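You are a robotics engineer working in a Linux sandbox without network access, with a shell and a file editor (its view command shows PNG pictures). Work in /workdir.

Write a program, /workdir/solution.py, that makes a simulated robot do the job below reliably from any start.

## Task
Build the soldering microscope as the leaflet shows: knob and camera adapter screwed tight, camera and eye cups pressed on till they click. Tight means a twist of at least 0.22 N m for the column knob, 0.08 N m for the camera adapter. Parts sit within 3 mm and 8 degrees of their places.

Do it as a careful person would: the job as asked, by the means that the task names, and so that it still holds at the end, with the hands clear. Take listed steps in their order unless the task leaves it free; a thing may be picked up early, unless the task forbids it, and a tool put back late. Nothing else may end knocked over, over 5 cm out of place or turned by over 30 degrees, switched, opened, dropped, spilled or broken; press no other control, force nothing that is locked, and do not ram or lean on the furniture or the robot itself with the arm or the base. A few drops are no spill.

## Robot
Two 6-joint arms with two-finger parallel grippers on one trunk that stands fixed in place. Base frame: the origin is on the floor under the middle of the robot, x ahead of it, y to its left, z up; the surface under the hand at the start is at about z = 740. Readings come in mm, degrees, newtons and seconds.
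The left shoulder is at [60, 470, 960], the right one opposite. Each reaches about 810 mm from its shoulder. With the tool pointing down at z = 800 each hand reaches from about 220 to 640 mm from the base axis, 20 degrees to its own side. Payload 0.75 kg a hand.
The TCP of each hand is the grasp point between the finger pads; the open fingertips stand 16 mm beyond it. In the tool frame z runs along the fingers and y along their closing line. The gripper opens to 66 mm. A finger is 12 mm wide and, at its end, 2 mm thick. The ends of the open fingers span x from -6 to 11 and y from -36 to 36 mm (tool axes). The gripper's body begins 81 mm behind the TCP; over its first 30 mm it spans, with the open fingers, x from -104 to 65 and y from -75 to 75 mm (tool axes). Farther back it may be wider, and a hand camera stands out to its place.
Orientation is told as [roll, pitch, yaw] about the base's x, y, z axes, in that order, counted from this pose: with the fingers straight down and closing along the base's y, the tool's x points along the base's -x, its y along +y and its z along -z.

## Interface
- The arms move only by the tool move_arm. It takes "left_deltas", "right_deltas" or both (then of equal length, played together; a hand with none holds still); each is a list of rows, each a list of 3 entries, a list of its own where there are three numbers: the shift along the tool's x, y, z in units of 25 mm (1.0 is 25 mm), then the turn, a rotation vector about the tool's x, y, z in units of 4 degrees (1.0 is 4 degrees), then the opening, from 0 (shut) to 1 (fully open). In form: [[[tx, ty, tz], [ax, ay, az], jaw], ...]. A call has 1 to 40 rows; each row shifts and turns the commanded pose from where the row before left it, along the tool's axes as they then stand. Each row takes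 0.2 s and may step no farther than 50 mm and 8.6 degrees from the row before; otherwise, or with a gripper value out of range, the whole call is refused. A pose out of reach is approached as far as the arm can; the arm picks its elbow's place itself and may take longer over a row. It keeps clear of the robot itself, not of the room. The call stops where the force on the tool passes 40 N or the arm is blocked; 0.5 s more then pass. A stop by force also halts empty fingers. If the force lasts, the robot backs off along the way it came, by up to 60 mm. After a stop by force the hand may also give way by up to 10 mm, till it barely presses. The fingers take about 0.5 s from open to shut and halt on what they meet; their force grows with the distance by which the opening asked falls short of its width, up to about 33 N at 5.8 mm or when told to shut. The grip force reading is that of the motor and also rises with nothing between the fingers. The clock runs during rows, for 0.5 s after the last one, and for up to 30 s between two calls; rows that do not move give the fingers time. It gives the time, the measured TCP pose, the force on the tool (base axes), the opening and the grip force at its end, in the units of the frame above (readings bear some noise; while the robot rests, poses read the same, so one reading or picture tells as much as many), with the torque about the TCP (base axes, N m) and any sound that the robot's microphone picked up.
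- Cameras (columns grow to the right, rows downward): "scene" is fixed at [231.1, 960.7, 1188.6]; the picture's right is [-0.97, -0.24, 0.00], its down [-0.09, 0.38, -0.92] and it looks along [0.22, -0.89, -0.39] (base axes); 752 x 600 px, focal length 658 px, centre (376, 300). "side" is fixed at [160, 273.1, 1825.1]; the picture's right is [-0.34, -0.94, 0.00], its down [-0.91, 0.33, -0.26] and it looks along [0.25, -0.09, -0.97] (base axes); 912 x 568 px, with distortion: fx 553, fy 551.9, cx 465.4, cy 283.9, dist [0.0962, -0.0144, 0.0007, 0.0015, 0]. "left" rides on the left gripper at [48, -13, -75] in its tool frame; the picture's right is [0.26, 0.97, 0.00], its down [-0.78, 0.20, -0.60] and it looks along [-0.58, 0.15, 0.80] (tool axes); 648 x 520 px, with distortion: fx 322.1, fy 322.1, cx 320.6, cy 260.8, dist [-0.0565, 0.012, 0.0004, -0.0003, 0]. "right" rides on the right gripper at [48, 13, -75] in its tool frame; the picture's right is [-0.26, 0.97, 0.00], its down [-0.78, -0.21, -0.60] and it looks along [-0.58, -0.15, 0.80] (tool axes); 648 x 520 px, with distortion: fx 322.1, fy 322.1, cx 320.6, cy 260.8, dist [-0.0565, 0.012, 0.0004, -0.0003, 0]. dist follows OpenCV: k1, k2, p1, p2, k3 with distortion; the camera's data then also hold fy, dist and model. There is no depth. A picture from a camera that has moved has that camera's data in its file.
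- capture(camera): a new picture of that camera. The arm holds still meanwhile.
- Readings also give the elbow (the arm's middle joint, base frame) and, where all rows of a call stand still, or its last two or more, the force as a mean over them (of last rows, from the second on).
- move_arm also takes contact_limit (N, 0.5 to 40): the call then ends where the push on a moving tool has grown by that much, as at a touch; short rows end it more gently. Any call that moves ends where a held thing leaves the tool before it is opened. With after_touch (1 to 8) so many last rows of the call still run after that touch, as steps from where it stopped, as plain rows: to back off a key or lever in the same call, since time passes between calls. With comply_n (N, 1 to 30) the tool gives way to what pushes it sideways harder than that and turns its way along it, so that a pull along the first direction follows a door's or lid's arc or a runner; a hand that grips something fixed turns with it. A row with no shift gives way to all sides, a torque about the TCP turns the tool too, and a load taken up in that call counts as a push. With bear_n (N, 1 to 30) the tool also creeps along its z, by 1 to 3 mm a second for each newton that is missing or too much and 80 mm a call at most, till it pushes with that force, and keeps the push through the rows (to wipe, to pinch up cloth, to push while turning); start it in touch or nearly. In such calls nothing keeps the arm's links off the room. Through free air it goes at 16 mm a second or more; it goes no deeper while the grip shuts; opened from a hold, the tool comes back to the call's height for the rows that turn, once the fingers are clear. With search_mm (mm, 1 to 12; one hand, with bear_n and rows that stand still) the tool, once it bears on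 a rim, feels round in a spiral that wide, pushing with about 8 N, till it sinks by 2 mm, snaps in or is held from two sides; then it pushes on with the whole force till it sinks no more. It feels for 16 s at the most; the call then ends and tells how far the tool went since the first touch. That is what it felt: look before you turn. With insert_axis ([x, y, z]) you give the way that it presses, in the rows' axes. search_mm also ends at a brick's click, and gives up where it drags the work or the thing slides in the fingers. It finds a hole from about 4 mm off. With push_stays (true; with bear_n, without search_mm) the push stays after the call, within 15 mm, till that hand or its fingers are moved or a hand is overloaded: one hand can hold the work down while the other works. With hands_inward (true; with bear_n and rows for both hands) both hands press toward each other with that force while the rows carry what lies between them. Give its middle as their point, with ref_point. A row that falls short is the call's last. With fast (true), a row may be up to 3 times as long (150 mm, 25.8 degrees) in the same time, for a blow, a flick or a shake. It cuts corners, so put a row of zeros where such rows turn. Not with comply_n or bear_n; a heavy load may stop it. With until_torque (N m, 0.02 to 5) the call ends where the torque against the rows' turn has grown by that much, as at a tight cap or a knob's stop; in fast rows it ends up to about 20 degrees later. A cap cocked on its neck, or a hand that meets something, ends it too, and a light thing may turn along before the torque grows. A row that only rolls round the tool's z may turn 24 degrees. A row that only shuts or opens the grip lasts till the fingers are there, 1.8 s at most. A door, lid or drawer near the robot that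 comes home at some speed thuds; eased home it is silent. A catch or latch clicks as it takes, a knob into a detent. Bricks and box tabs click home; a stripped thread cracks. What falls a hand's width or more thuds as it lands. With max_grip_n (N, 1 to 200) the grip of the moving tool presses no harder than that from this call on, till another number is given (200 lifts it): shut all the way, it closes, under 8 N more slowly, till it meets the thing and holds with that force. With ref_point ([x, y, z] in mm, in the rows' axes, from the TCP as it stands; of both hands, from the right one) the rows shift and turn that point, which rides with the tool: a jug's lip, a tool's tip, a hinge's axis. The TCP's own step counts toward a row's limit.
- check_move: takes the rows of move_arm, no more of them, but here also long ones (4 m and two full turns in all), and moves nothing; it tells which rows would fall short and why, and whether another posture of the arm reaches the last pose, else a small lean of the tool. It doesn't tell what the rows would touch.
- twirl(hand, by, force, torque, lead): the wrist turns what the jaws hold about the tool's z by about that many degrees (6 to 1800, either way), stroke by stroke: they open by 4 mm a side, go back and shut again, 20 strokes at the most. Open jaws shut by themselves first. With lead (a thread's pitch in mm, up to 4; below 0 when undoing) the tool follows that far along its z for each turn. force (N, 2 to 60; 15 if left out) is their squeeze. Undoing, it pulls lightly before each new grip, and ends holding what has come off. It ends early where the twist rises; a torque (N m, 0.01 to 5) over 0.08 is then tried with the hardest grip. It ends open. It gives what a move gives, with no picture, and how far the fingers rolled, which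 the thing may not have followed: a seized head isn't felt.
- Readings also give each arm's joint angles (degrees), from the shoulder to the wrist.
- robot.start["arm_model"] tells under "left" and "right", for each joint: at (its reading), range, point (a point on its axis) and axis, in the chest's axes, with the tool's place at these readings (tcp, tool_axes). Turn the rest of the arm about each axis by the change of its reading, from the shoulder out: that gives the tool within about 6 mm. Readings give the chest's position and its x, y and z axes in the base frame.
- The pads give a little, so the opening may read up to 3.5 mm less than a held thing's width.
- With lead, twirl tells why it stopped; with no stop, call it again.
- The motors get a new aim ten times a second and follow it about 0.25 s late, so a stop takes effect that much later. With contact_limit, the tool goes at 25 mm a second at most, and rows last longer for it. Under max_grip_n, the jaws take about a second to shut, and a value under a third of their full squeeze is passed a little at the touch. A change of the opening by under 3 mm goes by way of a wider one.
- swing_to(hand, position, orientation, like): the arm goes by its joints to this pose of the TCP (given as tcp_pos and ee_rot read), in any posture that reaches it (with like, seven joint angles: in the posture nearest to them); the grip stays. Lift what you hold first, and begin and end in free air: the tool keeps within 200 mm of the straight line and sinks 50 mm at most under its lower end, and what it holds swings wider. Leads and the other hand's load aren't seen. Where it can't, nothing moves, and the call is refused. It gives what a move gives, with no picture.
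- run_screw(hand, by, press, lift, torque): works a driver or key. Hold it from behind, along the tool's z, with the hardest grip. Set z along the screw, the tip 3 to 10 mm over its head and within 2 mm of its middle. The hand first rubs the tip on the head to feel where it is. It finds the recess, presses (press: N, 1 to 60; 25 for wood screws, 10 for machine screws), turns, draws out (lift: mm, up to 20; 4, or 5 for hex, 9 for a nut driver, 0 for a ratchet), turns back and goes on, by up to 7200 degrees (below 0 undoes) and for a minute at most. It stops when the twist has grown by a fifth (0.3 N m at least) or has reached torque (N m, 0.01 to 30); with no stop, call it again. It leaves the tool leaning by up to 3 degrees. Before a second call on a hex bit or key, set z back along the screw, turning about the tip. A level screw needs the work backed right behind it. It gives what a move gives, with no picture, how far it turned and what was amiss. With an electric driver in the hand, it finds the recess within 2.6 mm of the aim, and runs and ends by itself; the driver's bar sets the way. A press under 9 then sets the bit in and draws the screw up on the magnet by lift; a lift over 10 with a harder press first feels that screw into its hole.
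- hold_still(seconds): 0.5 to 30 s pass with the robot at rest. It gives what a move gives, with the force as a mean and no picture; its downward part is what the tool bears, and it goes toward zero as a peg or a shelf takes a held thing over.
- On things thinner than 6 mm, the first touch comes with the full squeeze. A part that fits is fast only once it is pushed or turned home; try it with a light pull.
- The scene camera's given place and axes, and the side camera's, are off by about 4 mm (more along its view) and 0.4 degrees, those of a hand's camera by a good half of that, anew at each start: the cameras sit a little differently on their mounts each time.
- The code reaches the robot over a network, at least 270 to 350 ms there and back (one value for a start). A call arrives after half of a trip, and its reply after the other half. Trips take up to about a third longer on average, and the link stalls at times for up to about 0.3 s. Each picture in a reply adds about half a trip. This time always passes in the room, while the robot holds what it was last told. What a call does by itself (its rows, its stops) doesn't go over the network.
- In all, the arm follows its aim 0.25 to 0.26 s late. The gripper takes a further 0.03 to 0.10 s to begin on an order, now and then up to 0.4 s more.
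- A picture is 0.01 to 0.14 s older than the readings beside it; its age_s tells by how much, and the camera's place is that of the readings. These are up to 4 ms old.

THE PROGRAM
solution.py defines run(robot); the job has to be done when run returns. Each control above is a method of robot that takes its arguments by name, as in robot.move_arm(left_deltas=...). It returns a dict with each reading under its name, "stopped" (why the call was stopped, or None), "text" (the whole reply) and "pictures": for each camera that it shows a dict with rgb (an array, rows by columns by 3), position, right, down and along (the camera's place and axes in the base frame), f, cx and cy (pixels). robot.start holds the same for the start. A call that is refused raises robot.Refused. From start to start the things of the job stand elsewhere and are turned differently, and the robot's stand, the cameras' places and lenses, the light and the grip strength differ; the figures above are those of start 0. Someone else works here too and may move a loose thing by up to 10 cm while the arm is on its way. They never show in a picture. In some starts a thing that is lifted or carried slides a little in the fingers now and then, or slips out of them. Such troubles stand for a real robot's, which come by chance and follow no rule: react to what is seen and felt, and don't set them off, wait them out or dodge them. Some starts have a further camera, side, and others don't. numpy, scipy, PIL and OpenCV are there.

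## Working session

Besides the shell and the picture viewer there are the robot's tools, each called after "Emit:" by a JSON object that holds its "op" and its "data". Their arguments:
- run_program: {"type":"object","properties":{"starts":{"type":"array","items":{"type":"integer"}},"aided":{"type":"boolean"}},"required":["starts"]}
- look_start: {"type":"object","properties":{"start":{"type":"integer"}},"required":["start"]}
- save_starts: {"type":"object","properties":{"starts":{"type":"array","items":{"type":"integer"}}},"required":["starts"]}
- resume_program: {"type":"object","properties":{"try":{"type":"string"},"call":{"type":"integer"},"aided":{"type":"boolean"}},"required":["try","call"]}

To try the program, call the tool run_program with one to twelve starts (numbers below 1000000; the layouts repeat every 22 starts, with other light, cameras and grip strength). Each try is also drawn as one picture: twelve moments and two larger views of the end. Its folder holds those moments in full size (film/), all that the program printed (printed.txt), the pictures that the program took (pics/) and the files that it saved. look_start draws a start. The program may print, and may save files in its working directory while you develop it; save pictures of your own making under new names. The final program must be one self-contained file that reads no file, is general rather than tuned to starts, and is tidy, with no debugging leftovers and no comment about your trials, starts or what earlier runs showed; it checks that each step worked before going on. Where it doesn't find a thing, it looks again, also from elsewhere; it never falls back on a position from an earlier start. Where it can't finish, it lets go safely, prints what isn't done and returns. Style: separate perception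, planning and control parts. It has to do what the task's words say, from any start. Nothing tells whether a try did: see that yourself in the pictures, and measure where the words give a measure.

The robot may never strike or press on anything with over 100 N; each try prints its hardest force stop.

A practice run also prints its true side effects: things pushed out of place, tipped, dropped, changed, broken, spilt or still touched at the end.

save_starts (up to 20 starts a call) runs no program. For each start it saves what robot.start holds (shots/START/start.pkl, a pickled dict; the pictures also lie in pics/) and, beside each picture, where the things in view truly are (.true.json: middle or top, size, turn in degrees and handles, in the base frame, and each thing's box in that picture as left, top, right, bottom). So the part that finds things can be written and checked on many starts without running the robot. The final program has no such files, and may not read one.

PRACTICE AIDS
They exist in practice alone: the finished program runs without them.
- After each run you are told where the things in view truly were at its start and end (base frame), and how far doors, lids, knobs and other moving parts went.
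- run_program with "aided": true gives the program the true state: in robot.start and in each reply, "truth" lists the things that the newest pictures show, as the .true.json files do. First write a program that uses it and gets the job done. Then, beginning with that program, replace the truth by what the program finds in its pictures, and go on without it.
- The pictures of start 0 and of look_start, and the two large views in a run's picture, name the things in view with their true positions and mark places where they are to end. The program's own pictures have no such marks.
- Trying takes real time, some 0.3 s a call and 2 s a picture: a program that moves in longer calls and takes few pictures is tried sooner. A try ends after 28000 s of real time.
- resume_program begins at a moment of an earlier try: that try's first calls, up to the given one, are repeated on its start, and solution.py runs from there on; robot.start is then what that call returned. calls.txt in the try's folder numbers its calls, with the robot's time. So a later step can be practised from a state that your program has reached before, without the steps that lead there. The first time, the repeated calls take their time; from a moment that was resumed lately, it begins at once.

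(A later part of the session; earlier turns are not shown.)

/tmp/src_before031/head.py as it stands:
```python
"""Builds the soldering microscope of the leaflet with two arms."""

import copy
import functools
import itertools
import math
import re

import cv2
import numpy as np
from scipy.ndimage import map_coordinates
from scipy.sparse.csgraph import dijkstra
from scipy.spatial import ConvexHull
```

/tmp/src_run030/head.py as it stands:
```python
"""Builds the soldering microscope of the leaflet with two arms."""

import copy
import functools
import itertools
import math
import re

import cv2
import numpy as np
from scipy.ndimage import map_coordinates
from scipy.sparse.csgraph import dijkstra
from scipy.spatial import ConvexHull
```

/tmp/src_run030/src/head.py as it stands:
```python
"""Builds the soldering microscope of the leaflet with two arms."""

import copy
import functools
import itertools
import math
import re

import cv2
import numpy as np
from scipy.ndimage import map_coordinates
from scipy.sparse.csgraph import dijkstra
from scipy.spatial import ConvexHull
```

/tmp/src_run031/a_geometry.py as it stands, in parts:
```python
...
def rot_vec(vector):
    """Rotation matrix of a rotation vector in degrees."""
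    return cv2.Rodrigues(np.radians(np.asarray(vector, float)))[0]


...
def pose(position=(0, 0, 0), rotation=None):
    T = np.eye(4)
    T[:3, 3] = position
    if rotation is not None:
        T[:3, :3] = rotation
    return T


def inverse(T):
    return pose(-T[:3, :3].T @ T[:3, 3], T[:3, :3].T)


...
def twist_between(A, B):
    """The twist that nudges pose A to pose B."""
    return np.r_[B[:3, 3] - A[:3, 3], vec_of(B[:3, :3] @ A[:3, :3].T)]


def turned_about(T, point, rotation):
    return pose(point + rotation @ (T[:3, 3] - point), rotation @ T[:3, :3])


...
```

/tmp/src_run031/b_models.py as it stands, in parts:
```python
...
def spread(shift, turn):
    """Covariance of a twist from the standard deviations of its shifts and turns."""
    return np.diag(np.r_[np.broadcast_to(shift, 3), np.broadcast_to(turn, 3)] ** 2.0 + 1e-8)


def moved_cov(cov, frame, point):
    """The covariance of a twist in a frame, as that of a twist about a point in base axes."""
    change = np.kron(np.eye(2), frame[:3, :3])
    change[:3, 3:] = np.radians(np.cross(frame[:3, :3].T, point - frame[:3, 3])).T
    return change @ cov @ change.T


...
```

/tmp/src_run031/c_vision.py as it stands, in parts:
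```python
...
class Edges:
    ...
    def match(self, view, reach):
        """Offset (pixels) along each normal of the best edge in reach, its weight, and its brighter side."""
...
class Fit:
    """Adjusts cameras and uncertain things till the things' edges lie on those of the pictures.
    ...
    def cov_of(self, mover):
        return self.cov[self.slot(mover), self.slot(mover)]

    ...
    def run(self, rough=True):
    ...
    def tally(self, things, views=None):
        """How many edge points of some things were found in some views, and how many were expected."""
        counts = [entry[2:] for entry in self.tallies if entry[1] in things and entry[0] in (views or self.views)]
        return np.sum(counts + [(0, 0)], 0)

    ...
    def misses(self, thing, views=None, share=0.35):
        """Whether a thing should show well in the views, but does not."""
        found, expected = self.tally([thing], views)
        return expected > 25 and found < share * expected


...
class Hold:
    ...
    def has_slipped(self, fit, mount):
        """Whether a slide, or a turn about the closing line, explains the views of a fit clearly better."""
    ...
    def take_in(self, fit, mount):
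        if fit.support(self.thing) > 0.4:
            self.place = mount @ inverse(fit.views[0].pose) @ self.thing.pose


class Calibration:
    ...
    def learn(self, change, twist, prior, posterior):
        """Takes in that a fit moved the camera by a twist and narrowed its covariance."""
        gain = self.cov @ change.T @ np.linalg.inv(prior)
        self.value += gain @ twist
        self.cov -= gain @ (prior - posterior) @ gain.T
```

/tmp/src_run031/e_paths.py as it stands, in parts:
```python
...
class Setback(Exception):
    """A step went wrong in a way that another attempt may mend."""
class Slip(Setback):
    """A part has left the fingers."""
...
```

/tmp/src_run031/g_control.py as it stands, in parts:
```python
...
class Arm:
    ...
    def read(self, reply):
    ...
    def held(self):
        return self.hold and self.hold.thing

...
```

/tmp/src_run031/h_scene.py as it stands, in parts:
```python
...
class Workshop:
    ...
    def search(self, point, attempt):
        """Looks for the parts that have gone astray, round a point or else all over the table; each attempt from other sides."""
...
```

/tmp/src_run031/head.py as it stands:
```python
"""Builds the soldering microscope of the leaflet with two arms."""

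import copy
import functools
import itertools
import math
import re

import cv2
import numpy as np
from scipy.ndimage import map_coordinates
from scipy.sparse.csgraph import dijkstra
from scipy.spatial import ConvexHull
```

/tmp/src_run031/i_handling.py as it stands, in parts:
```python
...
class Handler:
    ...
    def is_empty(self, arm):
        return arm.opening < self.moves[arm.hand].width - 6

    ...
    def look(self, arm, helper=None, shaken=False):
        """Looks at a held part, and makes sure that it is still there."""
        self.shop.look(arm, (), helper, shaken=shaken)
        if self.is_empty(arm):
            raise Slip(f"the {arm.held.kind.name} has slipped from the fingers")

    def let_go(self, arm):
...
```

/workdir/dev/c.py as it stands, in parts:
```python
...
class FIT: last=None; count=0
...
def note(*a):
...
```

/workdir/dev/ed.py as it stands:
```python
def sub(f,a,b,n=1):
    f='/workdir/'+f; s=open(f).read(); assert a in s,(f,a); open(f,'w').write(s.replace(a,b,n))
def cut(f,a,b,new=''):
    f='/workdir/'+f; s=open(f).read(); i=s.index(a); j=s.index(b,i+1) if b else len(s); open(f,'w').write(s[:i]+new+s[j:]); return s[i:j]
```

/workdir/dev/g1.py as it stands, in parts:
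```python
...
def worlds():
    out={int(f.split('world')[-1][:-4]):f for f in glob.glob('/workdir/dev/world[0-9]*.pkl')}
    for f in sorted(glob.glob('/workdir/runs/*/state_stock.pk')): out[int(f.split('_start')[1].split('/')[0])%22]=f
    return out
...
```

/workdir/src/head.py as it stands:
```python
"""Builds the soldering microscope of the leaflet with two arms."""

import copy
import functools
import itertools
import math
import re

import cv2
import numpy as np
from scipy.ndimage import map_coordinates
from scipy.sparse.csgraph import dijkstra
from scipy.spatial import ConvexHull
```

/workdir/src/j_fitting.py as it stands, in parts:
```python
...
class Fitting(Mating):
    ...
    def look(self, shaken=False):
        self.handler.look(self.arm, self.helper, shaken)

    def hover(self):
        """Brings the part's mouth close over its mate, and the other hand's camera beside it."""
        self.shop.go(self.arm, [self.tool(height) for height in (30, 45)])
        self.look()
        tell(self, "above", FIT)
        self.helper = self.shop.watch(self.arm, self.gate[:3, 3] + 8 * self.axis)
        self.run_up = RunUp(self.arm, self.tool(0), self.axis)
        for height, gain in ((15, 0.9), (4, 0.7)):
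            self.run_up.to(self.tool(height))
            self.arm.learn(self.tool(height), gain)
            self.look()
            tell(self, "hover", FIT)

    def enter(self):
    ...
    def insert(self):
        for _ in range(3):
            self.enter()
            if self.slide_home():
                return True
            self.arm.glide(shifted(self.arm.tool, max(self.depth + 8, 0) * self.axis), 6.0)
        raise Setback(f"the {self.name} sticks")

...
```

```bash
cd /workdir; grep -B22 -A22 "focus arm does not sit" runs/031_start50/notes.txt | cut -c1-220
```

```text
396 try (0.0 0.0) (0.3 0.9 -1.2) h 45.6 (0.4 -0.8 -0.2) F (-0.7 0.4 1.8) 
398 look T(  0 -3  0)[197/260 bg 42/44 | 179/260 bg 310/364] (0.1 0.6 -1.1) h 45.7 (0.4 -0.6 -0.5) F (-0.7 0.4 1.8) 
399 try (-0.1 0.0) (0.2 0.5 -1.4) h 45.4 (-0.0 -0.4 -0.0) F (-3.6 -1.5 4.3) 
400 try (0.2 0.2) (-0.0 0.4 -1.5) h 45.3 (-0.0 -0.3 -0.0) F (-1.7 -0.6 3.9) 
401 try (-0.2 -0.3) (0.2 0.3 -1.5) h 45.3 (-0.0 -0.4 0.1) F (-1.6 -0.4 3.1) 
403 look T(  1 -3  0)[181/260 bg 42/43 | 185/260 bg 306/365] (-0.1 0.4 -1.4) h 45.4 (0.1 -0.4 0.1) F (-1.6 -0.4 3.1) 
404 try (-0.2 0.0) (0.1 0.9 -1.0) h 45.8 (-0.0 -0.4 -0.1) F (-3.0 -0.3 2.2) 
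405 try (-0.8 -0.1) (-0.2 0.3 -1.6) h 45.2 (0.1 -0.3 0.1) F (-0.1 -1.0 1.1) 
406 try (-0.5 -0.3) (1.2 -1.2 -0.1) h 46.7 (0.3 -0.6 -0.2) F (-2.5 -0.4 3.9) 
408 look T(  2 -4  1)[97/260 bg 13/29 | 145/260 bg 296/362] (1.4 -0.6 -0.8) h 46.0 (-1.0 -1.5 1.2) F (-2.5 -0.4 3.9) 
409 try (-0.3 -0.2) (-1.3 0.7 -5.5) h 41.3 (0.2 0.2 0.1) F (1.2 0.8 -0.1) 
411 look T( -0 -2  1)[189/260 bg 44/48 | 180/260 bg 316/364] (-0.9 -0.3 -3.7) h 43.1 (1.4 -0.2 -1.5) F (1.2 0.8 -0.1) 
412 slid (0.5 0.1 -8.5) h 38.3 (1.1 -0.8 -0.6) F (-5.5 -2.6 6.7) 
415 stuck T(  0 -3  1)[206/260 bg 38/40 | 185/260 bg 333/399] (-0.2 -0.6 -7.4) h 39.4 (0.0 1.2 -0.1) F (-8.3 -6.1 -4.2) 
416 slid (0.5 0.4 -14.4) h 32.4 (0.6 -0.9 -0.3) F (-1.8 0.7 7.1) 
419 stuck T( -0 -3  1)[189/260 bg 33/33 | 185/260 bg 374/443] (-1.0 -0.3 -12.5) h 34.3 (0.2 1.2 -0.2) F (-5.4 -4.7 -6.7) 
420 slid (0.7 0.5 -16.4) h 30.4 (1.0 -0.6 -0.4) F (-4.1 -1.5 8.7) 
423 stuck T( -1 -3  1)[200/260 bg 33/36 | 184/260 bg 380/454] (-1.0 -0.4 -13.8) h 33.0 (0.1 0.6 -0.1) F (-3.9 -4.9 -5.8) 
428 left T(  1 -2-31)[49/260 bg 0/39 | 35/260 bg 234/323] ring:0/2 focu:1/3 (-0.3 0.1 -46.8) h -0.0 (-0.0 0.0 0.2) F (6.1 6.3 -0.6) 
430 left T(  1 -2-31)[26/260 bg 451/582 | 27/260 bg 5/51 | 26/260 bg 230/333] ring:0/2 focu:1/3 (0.1 -0.1 -46.8) h -0.0 (0.0 0.0 0.1) F (-1.1 0.3 1.2) 
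432 left T(  1 -1-30)[31/260 bg 79/182 | 30/260 bg 368/484 | 23/260 bg 7/51 | 22/260 bg 214/322] ring:0/2 focu:2/3 (0.1 -0.1 -46.8) h 0.0 (-0.0 -0.0 -0.0) F (2.6 2.3 -1.2) 
432 found True (-0.3 0.4 -14.7) h 32.1 (3.3 -1.0 0.2) F (2.6 2.3 -1.2) 
432 SETBACK the focus arm does not sit right
440 in (0.8 1.2 1.8) 
441 in (0.3 -1.1 -0.5) 
442 shut 37.4 37.6
443 slid (-0.8 -0.6 -42.6) h 4.2 (-0.1 0.6 -0.0) F (-4.0 -5.2 0.8) 
444 slid (-0.5 0.2 -46.7) h 0.1 (0.3 0.2 0.1) F (-2.1 -1.7 3.4) 
445 pressed (-0.3 0.3 -47.1) h -0.3 (0.3 0.1 -0.4) F (-6.6 -7.7 6.8) 
449 left T( -0 -3  1)[209/260 bg 305/338] ring:0/1 focu:1/1 (0.5 0.5 -46.0) h 0.8 (0.7 -1.0 -0.3) F (4.8 5.8 -2.5) 
449 DONE 8 focus arm
449 == column washer right True 37.4 40.0
451 inspect T(  0 -2 -0)[116/138 bg 268/295] camera [0 0] eyepiece [75 85] camera adapter [84 99]
454 inspect T(  0 -2 -0)[164/181 bg 10/10 | 118/136 bg 114/116]
455 in (-0.7 0.1 -0.6) 
456 shut 37.4 36.7
458 held T( -1 -2 -0)[173/182 bg 31/31] (1.1 0.0 -1.2 -0.8 1.0 -0.7)
460 SLIP 0.70 0.84 (-0.0 -0.0 -0.2 -1.8 0.4 -1.5)
460 above T( -0 -2 -0)[147/187 bg 394/463] (0.1 -0.1 31.6) h 34.4 (-3.3 -0.2 -0.0) F (-8.8 -7.7 -2.1) 
464 SLIP 0.76 0.87 (0.1 -0.1 -0.1 -0.5 -0.1 -0.4)
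464 hover T( -0 -2  0)[134/184 bg 366/470 | 36/40 bg 401/584] (-1.0 0.0 14.1) h 16.9 (-0.8 0.1 -0.1) F (1.1 1.0 2.4) 
467 SLIP 0.72 0.87 (-0.1 -0.0 0.2 0.3 -0.1 0.2)
467 hover T( -0 -2  0)[134/186 bg 373/492 | 30/35 bg 397/541] (0.2 0.1 3.3) h 6.1 (-0.1 -0.1 0.2) F (1.5 0.9 3.1) 
468 try (0.0 -0.0) (1.2 1.2 2.0) h 4.8 (-0.2 -1.0 0.4) F (4.7 3.1 7.2) 
469 try (0.0 0.0) (0.2 0.1 2.1) h 4.9 (-0.0 -0.8 0.4) F (1.1 1.4 7.6) 
```

```bash
cd /workdir; grep -B34 -A1 "cannot reach" runs/031_start58/notes.txt | head -22 | cut -c1-200; sed -n '/^class Hold/,/^class Calibration/p' src/c_vision.py
```

```text
568 hover T( -4 -6  1)[236/260 bg 418/472 | 80/125 bg 559/663] (1.2 -0.0 14.8) h 46.4 (0.1 -0.5 -0.3) F (0.8 1.1 -0.3) 
571 hover T( -4 -5  1)[241/260 bg 433/481 | 106/143 bg 517/604] (-0.3 0.7 3.8) h 35.4 (0.2 -0.3 0.2) F (1.0 1.2 -0.2) 
572 try (0.0 -0.0) (0.9 -0.3 -2.3) h 29.3 (0.2 0.2 -0.3) F (-1.0 -1.4 1.6) 
574 look T( -4 -6  1)[223/260 bg 466/520 | 99/114 bg 537/606] (-0.1 0.4 -2.0) h 29.6 (0.4 0.5 -0.4) F (-1.0 -1.4 1.6) 
575 slid (-0.5 1.0 -21.8) h 9.8 (0.0 0.2 -0.1) F (1.1 0.6 -0.6) 
576 slid (-0.2 1.0 -30.2) h 1.4 (0.1 0.1 -0.1) F (0.2 1.1 -0.7) 
577 pressed (-0.2 0.8 -31.5) h 0.1 (0.4 0.2 -0.0) F (-0.3 0.4 6.5) 
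582 left T( -4 -5  0)[226/260 bg 613/679 | 204/260 bg 515/582] ring:0/0 focu:-1/0 knob:138/0z965 (0.5 -0.0 -31.5) h 0.1 (-0.1 -0.3 0.1) F (5.5 5.9 -1.7) 
582 DONE 11 zoom body
582 == prism head right True 29.6 67.5
585 inspect T( -4 -6 -0)[224/260 bg 565/658] eyepiece [105 113] camera [196 248] camera adapter [0 0]
588 inspect T( -4 -5  0)[202/260 bg 251/287 | 203/260 bg 181/201]
589 in (-0.7 0.7 0.9) 
590 shut 29.6 29.4
592 held T( -4 -5  0)[188/260 bg 267/312] (0.3 0.3 -0.6 0.3 0.4 0.2)
594 above T(-18-11 -6)[76/260 bg 16/23] (-2.5 0.1 30.3) h 38.5 (0.3 0.1 0.0) F (1.7 1.3 0.4) 
598 hover T(-19-11 -5)[67/260 bg 85/91 | 52/220 bg 549/675] (-1.1 -3.3 9.7) h 17.9 (-0.0 0.1 0.1) F (1.1 1.8 0.2) 
601 hover T(-18-11 -6)[74/260 bg 103/110 | 41/211 bg 525/626] (-0.1 -0.1 4.0) h 12.2 (-0.2 -0.1 0.2) F (1.1 1.6 -0.1) 
602 try (0.0 -0.0) (0.5 1.4 -1.6) h 6.6 (-0.1 -0.4 0.4) F (1.3 0.8 0.9) 
603 try (0.0 0.0) (1.6 -0.3 -1.4) h 6.8 (-0.1 -0.3 0.2) F (1.7 3.4 0.7) 
605 look T(-19-11 -6)[86/260 bg 73/79 | 36/197 bg 514/614] (1.6 -0.3 -1.5) h 6.7 (-0.2 -0.5 0.2) F (1.7 3.4 0.7) 
606 try (-0.1 0.0) (0.8 0.4 -1.7) h 6.5 (-0.0 -0.5 0.1) F (0.4 3.6 2.1) 
class Hold:
    """A thing between the fingers: its pose in the tool frame as last seen, and as it came to rest there."""

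    FIRM, SLIPPED = spread((0.9, 0.4, 0.9), (0.8, 1.5, 0.8)), spread((4, 0.6, 4), (2.5, 5, 2.5))

    def __init__(self, thing, place, contact):
        self.thing, self.place, self.rest, self.contact = thing, place, place, contact

    def ready(self, tool):
        """Readies the thing for a fit in which it has not slipped."""
        self.thing.pose = tool @ self.rest
        self.thing.cov = moved_cov(self.FIRM, tool @ pose(self.contact), self.thing.middle)

    def has_slipped(self, fit, mount):
        """Whether a slide, or a turn about the closing line, explains the views of a fit clearly better."""
        thing, views = self.thing, fit.views
        kept = [(mover, mover.pose, mover.cov) for mover in (thing, *views)]
        found, expected = fit.tally([thing])
        least_support = best = found / (expected + 4) + 0.1
        tool = views[0].pose @ inverse(mount)
        grip = tool @ pose(self.contact)
        for pivot in (0, 9, -9, 18, -18, 28, -28, 40, -40):
            if best > (0.88 if pivot == 0 else 0.72):
                break
            for view, where, _ in kept[1:]:
                view.pose, view.cov = where, fit.cov_of(view)
            thing.pose = turned_about(tool @ self.place, grip[:3, 3], rot_vec(pivot * grip[:3, 1]))
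            thing.cov = moved_cov(self.SLIPPED, grip, thing.middle)
            found, expected = Fit(views, [thing], fit.world, thing).run().tally([thing])
            if found / (expected + 4) > max(best, 0.55):
                best, self.rest = found / (expected + 4), mount @ inverse(views[0].pose) @ thing.pose
        for mover, where, cov in kept:
            mover.pose, mover.cov = where, cov
        if best > least_support:
            note("SLIP", f"{least_support - 0.1:.2f} {best:.2f}", twist_between(self.place @ pose(thing.kind.middle), self.rest @ pose(thing.kind.middle)))
        return best > least_support

    def take_in(self, fit, mount):
        if fit.support(self.thing) > 0.4:
            self.place = mount @ inverse(fit.views[0].pose) @ self.thing.pose


class Calibration:
```

```bash
cd /workdir; cat dev/rp.py; python3 - <<'E'
import re,glob,numpy as np
rows=[]
for d in sorted(glob.glob('/workdir/runs/03[01]_*')):
    cur=None
    for l in open(d+'/notes.txt'):
        m=re.match(r'\d+ == (.*?) (left|right)',l)
        if m: cur=m.group(1)
        m=re.match(r'(\d+) (hover|above|held|look) (T\(.*?\))?\[(.*?)\]',l)
        if m:
            p=re.findall(r'(\d+)/(\d+) bg',m.group(4)); f=sum(int(a) for a,b in p); e=sum(int(b) for a,b in p)
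            rows.append((f/(e+4),d[-11:],m.group(1),m.group(2),cur,m.group(3),f,e))
rows.sort()
print(len(rows))
for r in rows[:70]: print('%.2f'%r[0],*r[1:])
E
```

```text
from c import *
# rp.py RUN state step last : replays a step offline against the recorded replies
run,name,step,last=sys.argv[1],sys.argv[2],int(sys.argv[3]),int(sys.argv[4])
d='/workdir/runs/'+run; base=int(dict(l.split() for l in open(d+'/states.txt'))[name])
os.makedirs('/tmp/rp',exist_ok=True); os.chdir('/tmp/rp'); open('notes.txt','w').close(); open('log.pk','w').close()
rp=Replay(d,base); rp.L=rp.L[:last+1]
r=Rec(rp,base); b=state.restore(d+f'/state_{name}.pk',r); with_overlays()
for t in b.world.parts: t.shunned=[]
old=Workshop.interpret
def new(s,*a,**k):
    f=old(s,*a,**k)
    note('   ',rp.i,*[f"{t.kind.name[:5]} {fmt(apply(inverse(t.bearer.pose),t.pose[:3,3])[:2] if t.bearer.kind is STAND else t.pose[:2,3]-t.bearer.pose[:2,3],5,1)} y{yaw_of(t.pose):.1f} {f.tally([t])}" for t in f.things if t.seated and t.kind in(ZOOM,FOCUS_ARM,HEAD)])
    return f
Workshop.interpret=new
try: b.do(b.steps[step])
except End: pass
print(open('notes.txt').read())
2611
0.20 030_start13 187 held stage clip T(-37389 22) 14 65
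0.24 031_start58 601 hover prism head T(-18-11 -6) 115 471
0.25 031_start58 598 hover prism head T(-19-11 -5) 119 480
0.26 031_start58 605 look prism head T(-19-11 -6) 122 457
0.28 031_start58 610 look prism head T(-18-11 -6) 129 459
0.29 031_start58 615 look prism head T(-19-11 -6) 132 458
0.29 031_start58 594 above prism head T(-18-11 -6) 76 260
0.46 031_start50 408 look focus arm T(  2 -4  1) 242 520
0.46 030_start16 815 above prism head T(  1  1  2) 122 260
0.46 030_start21 695 held prism head T( -0 -0  2) 122 260
0.47 031_start49 672 held prism head T(  1  0  2) 125 260
0.48 031_start62 404 look focus arm T( -5 -2  6) 250 520
0.48 030_start21 697 above prism head T(  2 -5  3) 126 260
0.56 /030_start8 350 look spacer sleeve T( -1 -1  1) 134 237
0.56 /030_start9 641 look camera adapter T(  1 -1  1) 187 327
0.57 /030_start9 635 hover camera adapter T( -0 -0  0) 190 331
0.58 /030_start9 638 look camera adapter T(  1 -1  0) 192 326
0.59 030_start16 442 held focus arm T( -2 -0  0) 153 256
0.59 030_start11 578 above prism head T( -2  1  1) 156 260
0.59 031_start58 779 look camera None 258 432
0.59 031_start65 445 held column washer T( -3 -4  0) 101 166
0.59 /030_start8 347 hover spacer sleeve T( -0 -0 -0) 160 265
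0.60 031_start59 294 held spacer sleeve T( -0 -0 -0) 124 204
0.60 /030_start3 402 held focus arm T( -1 -5 -0) 158 260
0.60 /030_start9 632 hover camera adapter T( -0 -1  0) 200 330
0.60 031_start51 144 held stage clip T( -2 -1  0) 61 97
0.61 031_start58 688 held camera adapter T( -6 -5  1) 160 260
0.62 /030_start9 550 held camera adapter T(  2 -1 -0) 163 260
0.62 /030_start9 626 held camera adapter T( -0  1  1) 163 260
0.62 030_start20 361 above focus arm T(  2 -4 -0) 164 260
0.62 031_start58 694 hover camera adapter T( -5 -5 -0) 208 330
0.62 031_start48 669 held camera adapter T( -1 -1 -0) 165 260
0.62 031_start58 703 look camera adapter T( -5 -5  0) 205 324
0.62 031_start65 831 held camera None 165 260
0.63 030_start16 304 hover spot lamp T( -0 -1  4) 233 368
0.63 031_start65 419 hover focus arm T( -3  0  1) 329 520
0.63 030_start11 98 look stage plate T( -0  2 -1) 179 281
0.63 /030_start9 566 look camera adapter T(  1 -1  1) 222 349
0.63 031_start63 693 above camera adapter T( -2  0 -0) 163 255
0.63 031_start49 68 held stage plate T( -1  2 -1) 120 186
0.63 030_start21 412 hover focus arm T( -2 -2  1) 332 520
0.63 /030_start1 632 hover camera adapter T( -2 -1  1) 207 322
0.64 031_start63 697 hover camera adapter T( -1 -0  0) 234 364
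0.64 030_start20 154 held stage clip T(  1 -3  1) 79 120
0.64 031_start48 242 hover spot lamp T( -0 -1  1) 248 385
0.64 /030_start9 560 hover camera adapter T(  1 -1  1) 225 348
0.64 030_start16 545 hover focus arm T( -2 -0  0) 328 509
0.64 031_start58 700 look camera adapter T( -5 -5  0) 211 326
0.64 /030_start9 628 above camera adapter T( -1 -0  1) 169 260
0.64 031_start54 664 held camera adapter T(  3  2 -0) 169 260
0.64 /030_start9 557 hover camera adapter T(  2 -1  1) 229 353
0.64 030_start16 549 look focus arm T( -2 -1  1) 327 505
0.64 /030_start3 408 hover focus arm T( -2 -4  1) 337 520
0.64 031_start63 704 look camera adapter T( -1  0 -0) 233 358
0.64 030_start11 362 look spacer sleeve T( -2  1  0) 150 229
0.65 030_start11 585 hover prism head T( -1  0  0) 338 520
0.65 031_start65 422 hover focus arm T( -3  0  1) 338 520
0.65 030_start16 448 hover focus arm T( -3 -0 -0) 337 518
0.65 031_start65 426 look focus arm T( -3 -0 -0) 339 520
0.65 /030_start8 344 hover spacer sleeve T( -1 -0  1) 176 268
0.65 /030_start3 619 hover camera adapter T( -2 -5  1) 213 325
0.65 031_start63 308 held ring light T( -1  1 -1) 171 260
0.65 /030_start2 619 look camera adapter T(  1  1  1) 221 337
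0.65 031_start63 700 hover camera adapter T( -1  1 -0) 234 357
0.65 030_start13 126 hover stage clip T(  0  0 -1) 98 147
0.65 030_start16 553 look focus arm T( -2 -0  1) 331 506
0.65 /030_start3 187 hover stage clip T( -1 -3  1) 189 287
0.65 031_start58 697 hover camera adapter T( -4 -5  1) 216 328
0.65 030_start11 589 look prism head T( -2  0  0) 341 520
0.65 /030_start2 405 held focus arm T( -0  3  0) 172 260
```

```bash
cd /workdir; cat > /tmp/e2.py <<'E'
import sys; sys.path.insert(0,'/workdir/dev')
from ed import sub,cut
cut('src/c_vision.py','    def has_slipped(self, fit, mount):','    def take_in(self, fit, mount):','''    def has_slipped(self, fit, mount):
        """Whether a slide or a turn, most likely about the closing line, explains the views of a fit clearly better."""
        thing, views = self.thing, fit.views
        kept = [(mover, mover.pose, mover.cov) for mover in (thing, *views)]
        found, expected = fit.tally([thing])
        least_support = best = found / (expected + 4) + 0.1
        tool = views[0].pose @ inverse(mount)
        grip = tool @ pose(self.contact)
        for enough, turn in self.TURNS:
            if best > enough:
                break
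            for view, where, _ in kept[1:]:
                view.pose, view.cov = where, fit.cov_of(view)
            thing.pose = turned_about(tool @ self.place, grip[:3, 3], rot_vec(grip[:3, :3] @ turn))
            thing.cov = moved_cov(self.SLIPPED, grip, thing.middle)
            found, expected = Fit(views, [thing], fit.world, thing).run().tally([thing])
            note("   turn", turn, found, expected, twist_between(self.place @ pose(thing.kind.middle), mount @ inverse(views[0].pose) @ thing.pose @ pose(thing.kind.middle)))
            if found / (expected + 4) > max(best, 0.55):
                best, self.rest = found / (expected + 4), mount @ inverse(views[0].pose) @ thing.pose
        for mover, where, cov in kept:
            mover.pose, mover.cov = where, cov
        if best > least_support:
            note("SLIP", f"{least_support - 0.1:.2f} {best:.2f}", twist_between(self.place @ pose(thing.kind.middle), self.rest @ pose(thing.kind.middle)))
        return best > least_support

''')
sub('src/c_vision.py','''    FIRM, SLIPPED = spread((0.9, 0.4, 0.9), (0.8, 1.5, 0.8)), spread((4, 0.6, 4), (2.5, 5, 2.5))
''','''    FIRM, SLIPPED = spread((0.9, 0.4, 0.9), (0.8, 1.5, 0.8)), spread((4, 0.6, 4), (2.5, 5, 2.5))
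    TURNS = [(0.88, (0, 0, 0))] + [(0.72, (0, side * y, 0)) for y in (9, 18, 28, 40) for side in (1, -1)]
    TURNS += [(0.55, (x, y, z)) for y in (0, 20, -20) for x, z in ((10, 0), (-10, 0), (0, 10), (0, -10))]
''')
E
python3 /tmp/e2.py; time python3 dev/rp.py 031_start58 11done 12 601 2>&1 | cut -c1-200 | tail -80
```

```text
Trying again: the right arm cannot reach that far.
Traceback (most recent call last):
  File "/workdir/dev/rp.py", line 15, in <module>
    try: b.do(b.steps[step])
         ~~~~^^^^^^^^^^^^^^^
  File "/workdir/src/k_job.py", line 96, in do
    self.free_hands(step)
    ~~~~~~~~~~~~~~~^^^^^^
  File "/workdir/src/k_job.py", line 77, in free_hands
    handler.set_down(arm, self.shop.planner(arm.held).put_away(arm.hand, arm.hold.place, handler.moves[arm.hand].opening))
    ~~~~~~~~~~~~~~~~^^^^^^^^^^^^^^^^^^^^^^^^^^^^^^^^^^^^^^^^^^^^^^^^^^^^^^^^^^^^^^^^^^^^^^^^^^^^^^^^^^^^^^^^^^^^^^^^^^^^^^
  File "/workdir/src/i_handling.py", line 100, in set_down
    self.look(arm)
    ~~~~~~~~~^^^^^
  File "/workdir/src/i_handling.py", line 83, in look
    self.shop.look(arm, (), helper, shaken=shaken)
    ~~~~~~~~~~~~~~^^^^^^^^^^^^^^^^^^^^^^^^^^^^^^^^
  File "/workdir/src/h_scene.py", line 67, in look
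    shots = [self.shot(a) for a in (arm, helper) if a is not None]
             ~~~~~~~~~^^^
  File "/workdir/src/h_scene.py", line 58, in shot
    view, other = arm.picture(), arm.partner
                  ~~~~~~~~~~~^^
  File "/workdir/src/g_control.py", line 65, in picture
    return View(self.robot.capture(camera=self.hand)["pictures"][self.hand])
                ~~~~~~~~~~~~~~~~~~~~~~~~~~~~~~~~~~~~~~~~~~~~~~~~^^^^^^^^^^^
KeyError: 'right'
real	0m26.534s
user	0m23.093s
sys	0m0.420s
```

```bash
cat /tmp/rp/notes.txt | cut -c1-170 | tail -70
```

```text
582 == prism head right True 29.6 67.5
585     585
585 inspect T( -4 -6 -0)[224/260 bg 565/658] eyepiece [105 113] camera [196 248] camera adapter [0 0]
588     588 focus   0.1  1.1 y-0.7 [126 152]
588 inspect T( -4 -5  0)[202/260 bg 251/287 | 203/260 bg 181/201]
589 in (-0.7 0.7 0.9) 
590 shut 29.6 29.4
592    turn (0, 0, 0) 188 260 (0.2 0.3 -0.4 0.2 0.4 0.3)
592     592 focus   0.2  0.6 y-0.4 [52 69]
592 held T( -4 -5  0)[188/260 bg 267/312] (0.3 0.3 -0.6 0.3 0.4 0.2)
594    turn (0, 0, 0) 87 260 (-0.5 0.6 -0.1 -0.2 -0.6 2.0)
594    turn (0, 9, 0) 113 260 (-3.0 -0.3 -7.7 3.0 11.7 -0.1)
594    turn (0, -9, 0) 97 260 (-4.0 -0.5 5.4 1.0 -11.1 -0.8)
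594    turn (0, 18, 0) 100 214 (-2.1 -0.1 -10.0 3.5 14.1 0.3)
594    turn (0, -18, 0) 84 260 (-4.4 -0.4 6.6 -1.0 -16.7 -2.4)
594    turn (0, 28, 0) 97 260 (4.4 1.0 -13.5 0.2 31.2 1.9)
594    turn (0, -28, 0) 99 260 (-8.7 -1.5 11.3 -0.7 -26.1 -3.1)
594    turn (0, 40, 0) 102 260 (4.5 -0.4 -15.8 -3.8 42.0 -1.2)
594    turn (0, -40, 0) 62 260 (-14.2 0.4 18.5 -2.8 -38.3 0.8)
594    turn (10, 0, 0) 86 260 (-1.0 -0.4 -6.0 9.0 -0.6 0.1)
594    turn (-10, 0, 0) 89 260 (-2.7 2.0 6.1 -11.8 -2.6 -4.3)
594    turn (0, 0, 10) 82 260 (5.0 4.8 -2.0 2.9 -1.1 11.6)
594    turn (0, 0, -10) 91 260 (-8.5 -2.6 2.3 1.0 -6.0 -10.1)
594    turn (10, 20, 0) 85 260 (1.0 1.4 -16.5 10.0 23.8 3.6)
594    turn (-10, 20, 0) 98 260 (-3.1 2.4 -10.5 -7.0 16.6 0.9)
594    turn (0, 20, 10) 103 238 (7.2 4.6 -7.1 -1.2 15.0 7.8)
594    turn (0, 20, -10) 77 260 (-2.8 -1.3 -8.9 -3.7 20.6 -7.0)
594    turn (10, -20, 0) 89 260 (-5.4 -1.0 5.8 2.1 -18.5 -3.2)
594    turn (-10, -20, 0) 69 260 (-15.4 1.3 6.5 -6.5 -22.4 0.7)
594    turn (0, -20, 10) 79 260 (1.1 3.4 6.4 1.4 -22.2 8.4)
594    turn (0, -20, -10) 196 260 (-11.8 -1.3 11.6 -6.5 -23.4 -10.8)
594 SLIP 0.29 0.74 (-11.8 -1.3 11.6 -6.5 -23.4 -10.8)
594     594 zoom    0.6  0.0 y6.2 [0 0] focus   0.1  0.5 y-0.4 [ 9 17]
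594 above T( -4 -5  0)[186/260 bg 55/76] (22.0 12.0 41.6) h 49.8 (2.8 -21.0 15.8) F (1.7 1.3 0.4) 
595 SETBACK the right arm cannot reach that far
599    turn (0, 0, 0) 195 260 (0.0 0.0 -0.0 0.1 0.1 0.1)
599     597 zoom    0.5 -0.0 y6.0 [128 130] focus   0.2  1.1 y-0.6 [41 55]
```

```bash
cd /workdir; sed -n '/^class Fit/,/^class Hold/p' src/c_vision.py
```

```text
class Fit:
    """Adjusts cameras and uncertain things till the things' edges lie on those of the pictures.

    A carried thing rides with the first view's camera, and a seated thing with what bears it.
    """

    def __init__(self, views, things, world, carried=None):
        self.views, self.things, self.world, self.carried = views, things, world, carried
        self.movers = [m for m in list(views) + list(things) if m.cov is not None]
        count = 6 * len(self.movers)
        self.prior, self.moved = np.eye(count + len(views)) / 0.2 ** 2, np.zeros(count + len(views))
        for mover in self.movers:
            self.prior[self.slot(mover), self.slot(mover)] = np.linalg.inv(mover.cov)
        self.cov = np.linalg.inv(self.prior)
        self.tallies = []

    def slot(self, mover):
        index = 6 * self.movers.index(mover)
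        return slice(index, index + 6)

    def cov_of(self, mover):
        return self.cov[self.slot(mover), self.slot(mover)]

    def sightings(self):
        """For each thing in each view: its edges and their change with the unknowns."""
        found = []
        for thing in self.things:
            solid, others = thing.solid, self.world.solids(without=[thing])
            for view in self.views:
                if view.inside(view.project(apply(thing.pose, thing.kind.skin[::5]))).any():
                    edges = Edges(view, solid, others)
                    if len(edges) > 8:
                        gradient, rows = edges.gradient(view), np.zeros((len(edges), len(self.moved)))
                        if view.cov is not None:
                            rows[:, self.slot(view)] = -twist_rows(gradient, edges.points, view.eye)
                        if thing is self.carried:
                            rows[:, self.slot(self.views[0])] += twist_rows(gradient, edges.points, self.views[0].eye)
                        for mover in thing.stack:
                            if mover in self.movers:
                                rows[:, self.slot(mover)] = twist_rows(gradient, edges.points, mover.middle)
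                        found.append((view, thing, edges, rows))
        return found

    def doubt(self, rows):
        """How far (pixels) edges may lie from where they are expected."""
        return 3.5 * math.sqrt(np.einsum("ni,ij,nj->n", rows, self.cov, rows).mean())

    def solve(self, blocks):
        rows, offsets, weights, scales = (np.concatenate([np.broadcast_to(b[k], b[0].shape[:1 + (k == 0)]) for b in blocks])
                                          for k in range(4))
        step, information = robust_step(rows, offsets, weights, scales, self.prior, -self.prior @ self.moved)
        self.cov = np.linalg.inv(information)
        self.moved[:6 * len(self.movers)] += step[:6 * len(self.movers)]
        for mover in reversed(self.movers):
            before = mover.pose
            mover.nudge(step[self.slot(mover)])
            if self.carried is not None and mover is self.views[0]:
                self.carried.pose = mover.pose @ inverse(before) @ self.carried.pose
        return step

    def shift_roughly(self, groups):
        """Moves each group of sightings of one view as a whole to where it matches best."""
        blocks = []
        for group in groups:
            view, rows = group[0][0], np.concatenate([entry[3] for entry in group])
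            reach = min(self.doubt(rows), 60.0)
            if reach > 4:
                rolls = np.arange(-6, 6.1, 2) if reach > 25 and group[0][1].cov is None else (0.0,)
                chosen = JoinedEdges([entry[2] for entry in group])
                _, shift, roll = chosen.best_shift(view, reach, rolls)
                edges = JoinedEdges([entry[2] for entry in group], len(rows))
                motion = (edges.uv - chosen.uv.mean(0)) @ (rot_z(roll)[:2, :2].T - np.eye(2)) + shift
                blocks.append((rows, (edges.normal * motion).sum(1), 4 / len(rows) / max(1.5, reach / 12) ** 2, 1e3))
        if blocks:
            self.solve(blocks)
        return bool(blocks)

    def run(self, rough=True):
        found = self.sightings()
        if rough:
            groups = [[s for s in found if s[0] is view and s[1].cov is None] for view in self.views]
            if self.shift_roughly([group for group in groups if group]):
                found = self.sightings()
            if self.shift_roughly([[s] for s in found if s[1].cov is not None]):
                found = self.sightings()
        reaches = {(view, thing): min(self.doubt(rows) + 1, 12.0) for view, thing, _, rows in found}
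        for round_ in range(7):
            if not found:
                break
            blocks = []
            for view, thing, edges, rows in found:
                reach = max(reaches.get((view, thing), 2.0) * 0.65 ** round_, 2.0)
                offset, weight, brighter = edges.match(view, reach)
                rows[:, 6 * len(self.movers) + self.views.index(view)] = -brighter
                noise = math.hypot(0.5, 0.12 / view.pixel_size(thing.middle))
                blocks.append((rows, offset, weight * min(1.0, 70 / len(edges)) / noise ** 2, reach))
            step = self.solve(blocks)
            change = max(np.abs(block[0] @ step).mean() for block in blocks)
            if round_ == 6 or (round_ > 0 and change < 0.35 and max(block[3] for block in blocks) < 3):
                self.judge(found, blocks, step)
                break
            found = self.sightings()
        return self

    def judge(self, found, blocks, step):
        for (view, thing, _, _), (rows, offset, weight, _) in zip(found, blocks):
            close = np.abs(offset - rows @ step) < max(1.0, 0.45 / view.pixel_size(thing.middle))
            self.tallies.append((view, thing, (close & (weight > 0)).sum(), len(offset)))

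    def tally(self, things, views=None):
        """How many edge points of some things were found in some views, and how many were expected."""
        counts = [entry[2:] for entry in self.tallies if entry[1] in things and entry[0] in (views or self.views)]
        return np.sum(counts + [(0, 0)], 0)

    def support(self, thing, views=None):
        """The share of a thing's edge points that were found."""
        found, expected = self.tally([thing], views)
        return found / max(expected, 1)

    def misses(self, thing, views=None, share=0.35):
        """Whether a thing should show well in the views, but does not."""
        found, expected = self.tally([thing], views)
        return expected > 25 and found < share * expected


def best_place(thing, places, cov, views, world):
    """Fits a thing from each of some poses and leaves it at the best; returns the support that it has there."""
    kept, trials = [(view, view.pose) for view in views], []
    for place in places:
        thing.move_to(place)
        thing.allow(cov)
        found, expected = Fit(views, [thing], world).run().tally([thing])
        trials.append((found / (expected + 10), thing.pose))
        for view, where in kept:
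            view.pose = where
    support, place = max(trials, key=lambda trial: trial[0])
    thing.move_to(place)
    return support


def has_swung(thing, fit):
    """Looks whether a seated part that a fit did not find has turned on its seat, and if so leaves it there."""
    (found, expected), where = fit.tally([thing]), thing.pose
    if thing.kind not in SWINGING or expected < 100 or found > 0.4 * expected:
        return False
    places = [thing.swung(side * turn) for side in (1, -1) for turn in (5, 12, 21, 32, 45)]
    support = best_place(thing, places, spread(0.3, (0.2, 0.2, 3.0)), fit.views, fit.world)
    note("SWUNG?", thing.kind.name, found / expected, support, yaw_of(inverse(where) @ thing.pose))
    if support < 0.6:
        thing.move_to(where)
    return support >= 0.6


def keep_what_shows(fit, things, before):
    """Leaves things, bearers first, as fitted if they showed well, and else as they were before on what bears them."""
    def shows(thing):
        return fit.support(thing) > (0.68 if thing.seated and thing.kind.is_round else 0.5) or any(map(shows, thing.riders))

    for thing in things:
        if not shows(thing):
            thing.pose = (thing.bearer.pose @ inverse(before[thing.bearer]) if thing.seated else pose()) @ before[thing]
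        if thing.seated:
            thing.settle()


class Hold:
```

```bash
cd /workdir; cat > /tmp/e3.py <<'E'
import sys; sys.path.insert(0,'/workdir/dev')
from ed import sub,cut
sub('src/c_vision.py','''            note("   turn", turn, found, expected, twist_between(self.place @ pose(thing.kind.middle), mount @ inverse(views[0].pose) @ thing.pose @ pose(thing.kind.middle)))
''','')
sub('src/i_handling.py','''        """Looks at a held part, and makes sure that it is still there."""
        self.shop.look(arm, (), helper, shaken=shaken)
        if self.is_empty(arm):
            raise Slip(f"the {arm.held.kind.name} has slipped from the fingers")
''','''        """Looks at a held part and makes sure that it is still there; tells whether it shows where it is thought to be."""
        fit = self.shop.look(arm, (), helper, shaken=shaken)
        if self.is_empty(arm):
            raise Slip(f"the {arm.held.kind.name} has slipped from the fingers")
        return not fit.misses(arm.held)
''')
sub('src/j_fitting.py','''        self.handler.look(self.arm, self.helper, shaken)
''','''        return self.handler.look(self.arm, self.helper, shaken)
''')
sub('src/j_fitting.py','''            self.arm.learn(self.tool(height), gain)
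            self.look()
''','''            self.arm.learn(self.tool(height), gain)
            if not self.look():
                raise Setback(f"the {self.name} has shifted in the fingers")
''')
E
python3 /tmp/e3.py; grep -B16 -A12 "washer does not sit" runs/031_start65/notes.txt | cut -c1-200;  grep -B8 -A12 "no hand can take" runs/031_start65/notes.txt | cut -c1-200; grep -B8 -A10 "have not closed" runs/031_start65/notes.txt | cut -c1-200
```

```text
451 hover T( -3  1  2)[143/168 bg 278/356 | 52/56 bg 427/597] (0.1 -1.4 13.3) h 16.1 (-0.0 0.4 -0.3) F (0.5 1.1 2.5) 
454 hover T( -3  1  1)[146/160 bg 263/317 | 50/57 bg 443/583] (0.1 -1.7 3.7) h 6.5 (0.3 -0.5 -0.1) F (1.1 1.2 3.2) 
455 try (0.0 -0.0) (2.3 2.1 2.2) h 5.0 (0.8 -0.7 0.1) F (3.3 2.5 5.8) 
456 try (0.0 0.0) (0.6 0.3 2.2) h 5.0 (0.8 -0.7 -0.3) F (3.1 1.6 4.6) 
458 look T( -3  1  1)[144/159 bg 257/308 | 50/60 bg 437/579] (1.0 0.4 2.3) h 5.1 (0.7 -0.5 -0.4) F (3.1 1.6 4.6) 
459 try (-0.0 0.0) (-0.6 0.9 2.2) h 5.0 (0.5 -0.5 0.1) F (1.6 3.2 6.7) 
460 try (0.0 0.0) (1.2 -0.3 2.1) h 4.9 (0.7 -0.8 -0.1) F (5.4 3.9 5.6) 
461 try (-0.0 -0.0) (-0.2 -0.2 2.4) h 5.2 (0.6 -0.7 -0.1) F (3.1 1.5 4.7) 
463 look T( -3  1  1)[146/159 bg 265/308 | 47/59 bg 432/580] (-0.2 -0.1 2.5) h 5.3 (0.5 -0.6 -0.1) F (3.1 1.5 4.7) 
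464 slid (-0.0 -0.2 2.5) h 5.3 (0.6 -0.6 -0.1) F (-0.8 -0.4 3.1) 
465 pressed (-1.7 0.8 2.1) h 4.9 (0.4 -0.1 0.0) F (-3.3 -1.8 6.9) 
466 pressed (-1.6 1.6 2.0) h 4.8 (0.0 -0.5 0.2) F (0.6 -0.2 7.1) 
471 left T( -2  1 -1)[80/139 bg 289/341 | 61/107 bg 469/604] ring:0/1 focu:1/1 (-3.5 1.4 -1.9) h 0.9 (1.3 -0.5 0.1) F (9.4 6.7 0.0) 
473 left T( -2  1 -1)[80/138 bg 283/356 | 80/137 bg 294/343 | 60/105 bg 457/604] ring:0/1 focu:1/1 (-3.6 1.4 -2.0) h 0.8 (1.4 0.3 0.0) F (-8.7 -3.9 -0.3) 
475 left T( -2  1 -1)[81/134 bg 232/325 | 79/137 bg 281/355 | 82/136 bg 292/342 | 60/103 bg 462/600] ring:0/1 focu:1/1 (-3.5 1.5 -2.1) h 0.7 (1.3 0.5 0.1) F (0.2 0.2 2.0) 
475 found True (-3.5 1.2 -0.4) h 2.4 (-2.3 -5.6 0.0) F (0.2 0.2 2.0) 
475 SETBACK the column washer does not sit right
475 == column washer right True 37.4 60.0
478 inspect T( -3  1 -0)[105/133 bg 681/875] zoom body [145 165] prism head [126 166] eyepiece [11 16]
481 inspect T( -3  1  0)[137/180 bg 529/612 | 107/136 bg 404/526]
482 in (0.4 0.4 1.0) 
483 shut 37.4 36.4
485 held T( -3  1 -0)[131/180 bg 417/503] (0.1 -0.0 0.1 -0.2 -0.4 -0.3)
487 above T( -3  1 -1)[143/184 bg 434/522] (0.5 -0.8 29.4) h 32.2 (-0.4 0.5 -0.0) F (9.7 2.5 -1.8) 
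491 hover T( -3  1  0)[130/184 bg 432/541 | 28/30 bg 198/298] (1.5 -0.8 16.3) h 19.1 (-0.3 0.2 -0.4) F (-0.6 0.4 2.6) 
494 hover T( -3  1  0)[129/184 bg 434/553 | 30/31 bg 156/231] (-0.5 -0.3 1.2) h 4.0 (-0.1 0.2 0.3) F (0.0 -0.3 1.8) 
495 try (0.0 -0.0) (0.2 -1.1 -1.8) h 1.0 (0.3 -0.1 -0.3) F (-1.0 -0.4 2.5) 
497 look T( -3  1  1)[123/164 bg 461/588 | 29/33 bg 141/213] (0.4 -1.3 -1.4) h 1.4 (-0.2 0.3 -0.4) F (-1.0 -0.4 2.5) 
502 left T( -3  1  1)[115/159 bg 560/655 | 94/100 bg 185/254] ring:0/1 focu:1/1 (0.1 0.1 -2.2) h 0.6 (-0.4 -0.7 0.2) F (8.4 3.8 -1.8) 
699 above T( -2 -0  0)[184/260 bg 165/207] (0.3 -0.8 26.8) h 35.0 (-0.7 0.8 0.1) F (-4.3 -5.7 -4.5) 
703 hover T( -2 -0  0)[197/260 bg 165/215 | 163/199 bg 590/840] (0.5 -0.4 13.9) h 22.1 (0.3 -0.3 -0.2) F (1.0 -0.4 -0.9) 
706 hover T( -3 -0  0)[199/260 bg 202/253 | 203/225 bg 532/721] (0.0 -1.3 4.2) h 12.4 (0.1 -0.1 -0.2) F (0.2 0.2 -0.1) 
707 try (0.0 -0.0) (1.4 -1.1 -4.3) h 3.9 (-0.1 -0.4 0.1) F (0.4 1.9 -0.6) 
709 look T( -3 -1  1)[174/251 bg 216/279 | 205/222 bg 483/645] (-0.2 -1.2 -4.9) h 3.3 (0.1 0.1 1.2) F (0.4 1.9 -0.6) 
710 pressed (0.4 -0.8 -8.7) h -0.5 (0.0 -0.0 -0.4) F (-6.9 -7.7 0.3) 
715 left T( -2  0  1)[209/260 bg 229/299 | 221/239 bg 499/646] ring:1/0 focu:1/0 head:1/0 knob:-10/0z965 (-0.3 -0.6 -8.1) h 0.1 (0.7 -0.4 1.4) F (1.9 1.3 -2.8) 
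715 DONE 12 prism head
715 SETBACK the camera adapter seems to lie where no hand can take it
724 searched []
724 == camera adapter right False 31.3 50.0
727 inspect T( -3  1 -0)[131/164 bg 35/35] eye cup [0 0] eyepiece [0 0] camera [0 0]
730 inspect T( -2  1 -0)[180/218 bg 11/21 | 129/163 bg 35/35]
731 in (0.6 0.2 1.3) 
732 shut 31.3 30.2
734 held T( -3  1 -1)[185/229 bg 12/16] (-0.6 0.3 0.4 -0.3 -0.2 -0.3)
740 down (0.1 1.0 -0.6 0.2 -0.3 0.4) (-1.3 -2.7 4.1)
744 inspect T( -3  0 -0)[161/199 bg 379/410] eyepiece [159 189] eyepiece [0 0] camera [0 0]
744 == camera adapter right True 31.3 50.0
746 inspect T( -3  0  0)[104/159 bg 310/370] eyepiece [ 77 106] eyepiece [0 0] camera [0 0]
749 inspect T( -4  0  0)[161/226 bg 418/448 | 111/163 bg 232/257]
114 look T( -3 -0 -0)[167/190 bg 249/280 | 86/90 bg 274/298] (-0.5 -0.4 -4.1) h 0.4 (-0.0 0.1 -0.0) F (-7.5 -3.5 3.6) 
119 left T( -3  0  0)[179/185 bg 266/307 | 127/132 bg 277/300]  (-0.5 -0.2 -4.2) h 0.3 (-0.1 0.0 -0.0) F (7.4 3.6 -4.0) 
119 DONE 0 stage plate
119 == stage clip right True 15.8 30.0
122 inspect T( -2  1  0)[78/112 bg 69/73] guard lens [46 50] eye cup [0 0] spacer sleeve [0 0]
125 inspect T( -2  1  0)[109/125 bg 9/10 | 82/113 bg 23/23]
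126 in (0.1 0.3 1.5) 
127 shut 15.8 0.0
127 SETBACK the fingers have not closed on the stage clip
130 == stage clip right True 15.8 30.0
132 inspect T(-78 38  0)[4/118 bg 192/195] guard lens [184 186] eye cup [0 0] spacer sleeve [0 0]
132 SETBACK the stage clip is not where it was
140 searched []
140 == stage clip right True 15.8 30.0
142 inspect T( -3  1  0)[94/118 bg 0/0] guard lens [0 0] eye cup [0 0] spacer sleeve [0 0]
145 inspect T( -2  1  0)[144/173 bg 0/0 | 93/117 bg 0/0]
146 in (-0.1 -0.3 -0.6) 
147 shut 15.8 14.7
149 held T( -2  0 -0)[173/202 bg 0/0] (-0.3 -0.3 -0.3 0.8 0.4 -0.4)
```

```bash
cd /workdir; cat > dev/build.py <<'E'
# builds the self-contained program from src/, without the instrumentation
import glob,re,ast,sys
parts=[open('/workdir/src/head.py').read().strip('\n')]+[open(f).read().strip('\n') for f in sorted(glob.glob('/workdir/src/?_*.py'))]
lines='\n\n\n'.join(parts).split('\n')
dev=lambda l: re.match(r'\s*(note|tell|checkpoint)\(',l)
out=[]
for i,l in enumerate(lines):
    if dev(l):
        ind=len(l)-len(l.lstrip()); nxt=next((x for x in lines[i+1:] if x.strip()),'')
        if out[-1].rstrip().endswith(':') and len(nxt)-len(nxt.lstrip())<ind: print('dropped:',out.pop().strip())
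        continue
    out.append(l)
text='\n'.join(out)+'\n'
ast.parse(text)
assert not re.search(r'\b(FIT|yaws|note|checkpoint)\b\(|\bFIT\b|\btell\(',text)
open(sys.argv[1] if len(sys.argv)>1 else '/workdir/build/solution.py','w').write(text)
print(len(out),'lines; longest',max(map(len,out)))
E
mkdir -p build; python3 dev/build.py; python3 -m pyflakes build/solution.py 2>&1 | head; python3 -m pylint --version 2>&1 | head -1; python3 - <<'E'
import ast,collections,re
src=open('/workdir/build/solution.py').read(); T=ast.parse(src)
# unused locals / params / top-level names / attributes
for f in ast.walk(T):
    if isinstance(f,(ast.FunctionDef,)):
        st=collections.Counter(); ld=set()
        for n in ast.walk(f):
            if isinstance(n,ast.Name): (st.update([n.id]) if isinstance(n.ctx,ast.Store) else ld.add(n.id))
        for a in f.args.args+f.args.kwonlyargs: st[a.arg]+=1
        u=[k for k in st if k not in ld and k not in('_','self','cls')]
        if u: print('unused in',f.name,f.lineno,u)
words=collections.Counter(re.findall(r'\w+',src))
for n in ast.walk(T):
    if isinstance(n,(ast.FunctionDef,ast.ClassDef)) and words[n.name]<2: print('unused def',n.name)
loads={n.attr for n in ast.walk(T) if isinstance(n,ast.Attribute) and isinstance(n.ctx,ast.Load)}
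print('attrs never read',{n.attr for n in ast.walk(T) if isinstance(n,ast.Attribute) and isinstance(n.ctx,ast.Store)}-loads)
names={n.id for n in ast.walk(T) if isinstance(n,ast.Name) and isinstance(n.ctx,ast.Load)}
for n in T.body:
    if isinstance(n,ast.Assign):
        for t in ast.walk(n):
            if isinstance(t,ast.Name) and isinstance(t.ctx,ast.Store) and t.id not in names: print('unused global',t.id)
    if isinstance(n,(ast.Import,ast.ImportFrom)):
        for a in n.names:
            if (a.asname or a.name) not in names: print('unused import',a.name)
E
(python3 dev/sim.py 3 -v > /tmp/sim3.txt 2>&1; tail -3 /tmp/sim3.txt; grep -n -A45 "== column knob" /tmp/sim3.txt | cut -c1-150 | tail -60)
```

```text
dropped: if best > least_support:
3205 lines; longest 147
python3.13: No module named pyflakes
python3.13: No module named pylint
unused def wrap
unused def on_level
attrs never read {'force', 'torque', 'piece'}
   == eye cup right True 48.439237427924276
The microscope is built.
moves 873 rows 13560 cpu 100
16:   == column knob right True 39.6 50.00000000819345
17-   range 5 -70 0.0 1.5072850979424857
18-   range 5 -70 0.0 5.2999999999999545
19-   SETBACK the column knob is not fast
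20-Trying again: the column knob is not fast.
21-   range 5 -70 0.0 5.2999999999999545
22-   SETBACK the column knob is not fast
23-Trying again: the column knob is not fast.
24-FAILED the column knob could not be fitted
25-   == zoom body right True 57.8 49.99999999420635
26-   == prism head right True 29.6 23.898800899574596
27-   == camera adapter right True 31.3 40.00000001003492
28-   steady 29.6
29-   range 10 -55 0.0 1.4998140465025926
30-   SETBACK the camera adapter is not fast
31-Trying again: the camera adapter is not fast.
32-   steady 29.6
33-   range 10 -50 0.0 5.2000000000000455
34-   SETBACK the camera adapter is not fast
35-Trying again: the camera adapter is not fast.
36-FAILED the camera adapter could not be fitted
37-   == camera right True 40.00000000299901
38-   == eyepiece right True 29.7 56.174155027981904
39-   == eyepiece right True 29.7 67.35137084079768
40-   == eye cup right True 35.44182019050527
41-   == eye cup right True 48.439237427924276
42-The microscope is built.
43-moves 873 rows 13560 cpu 100
```

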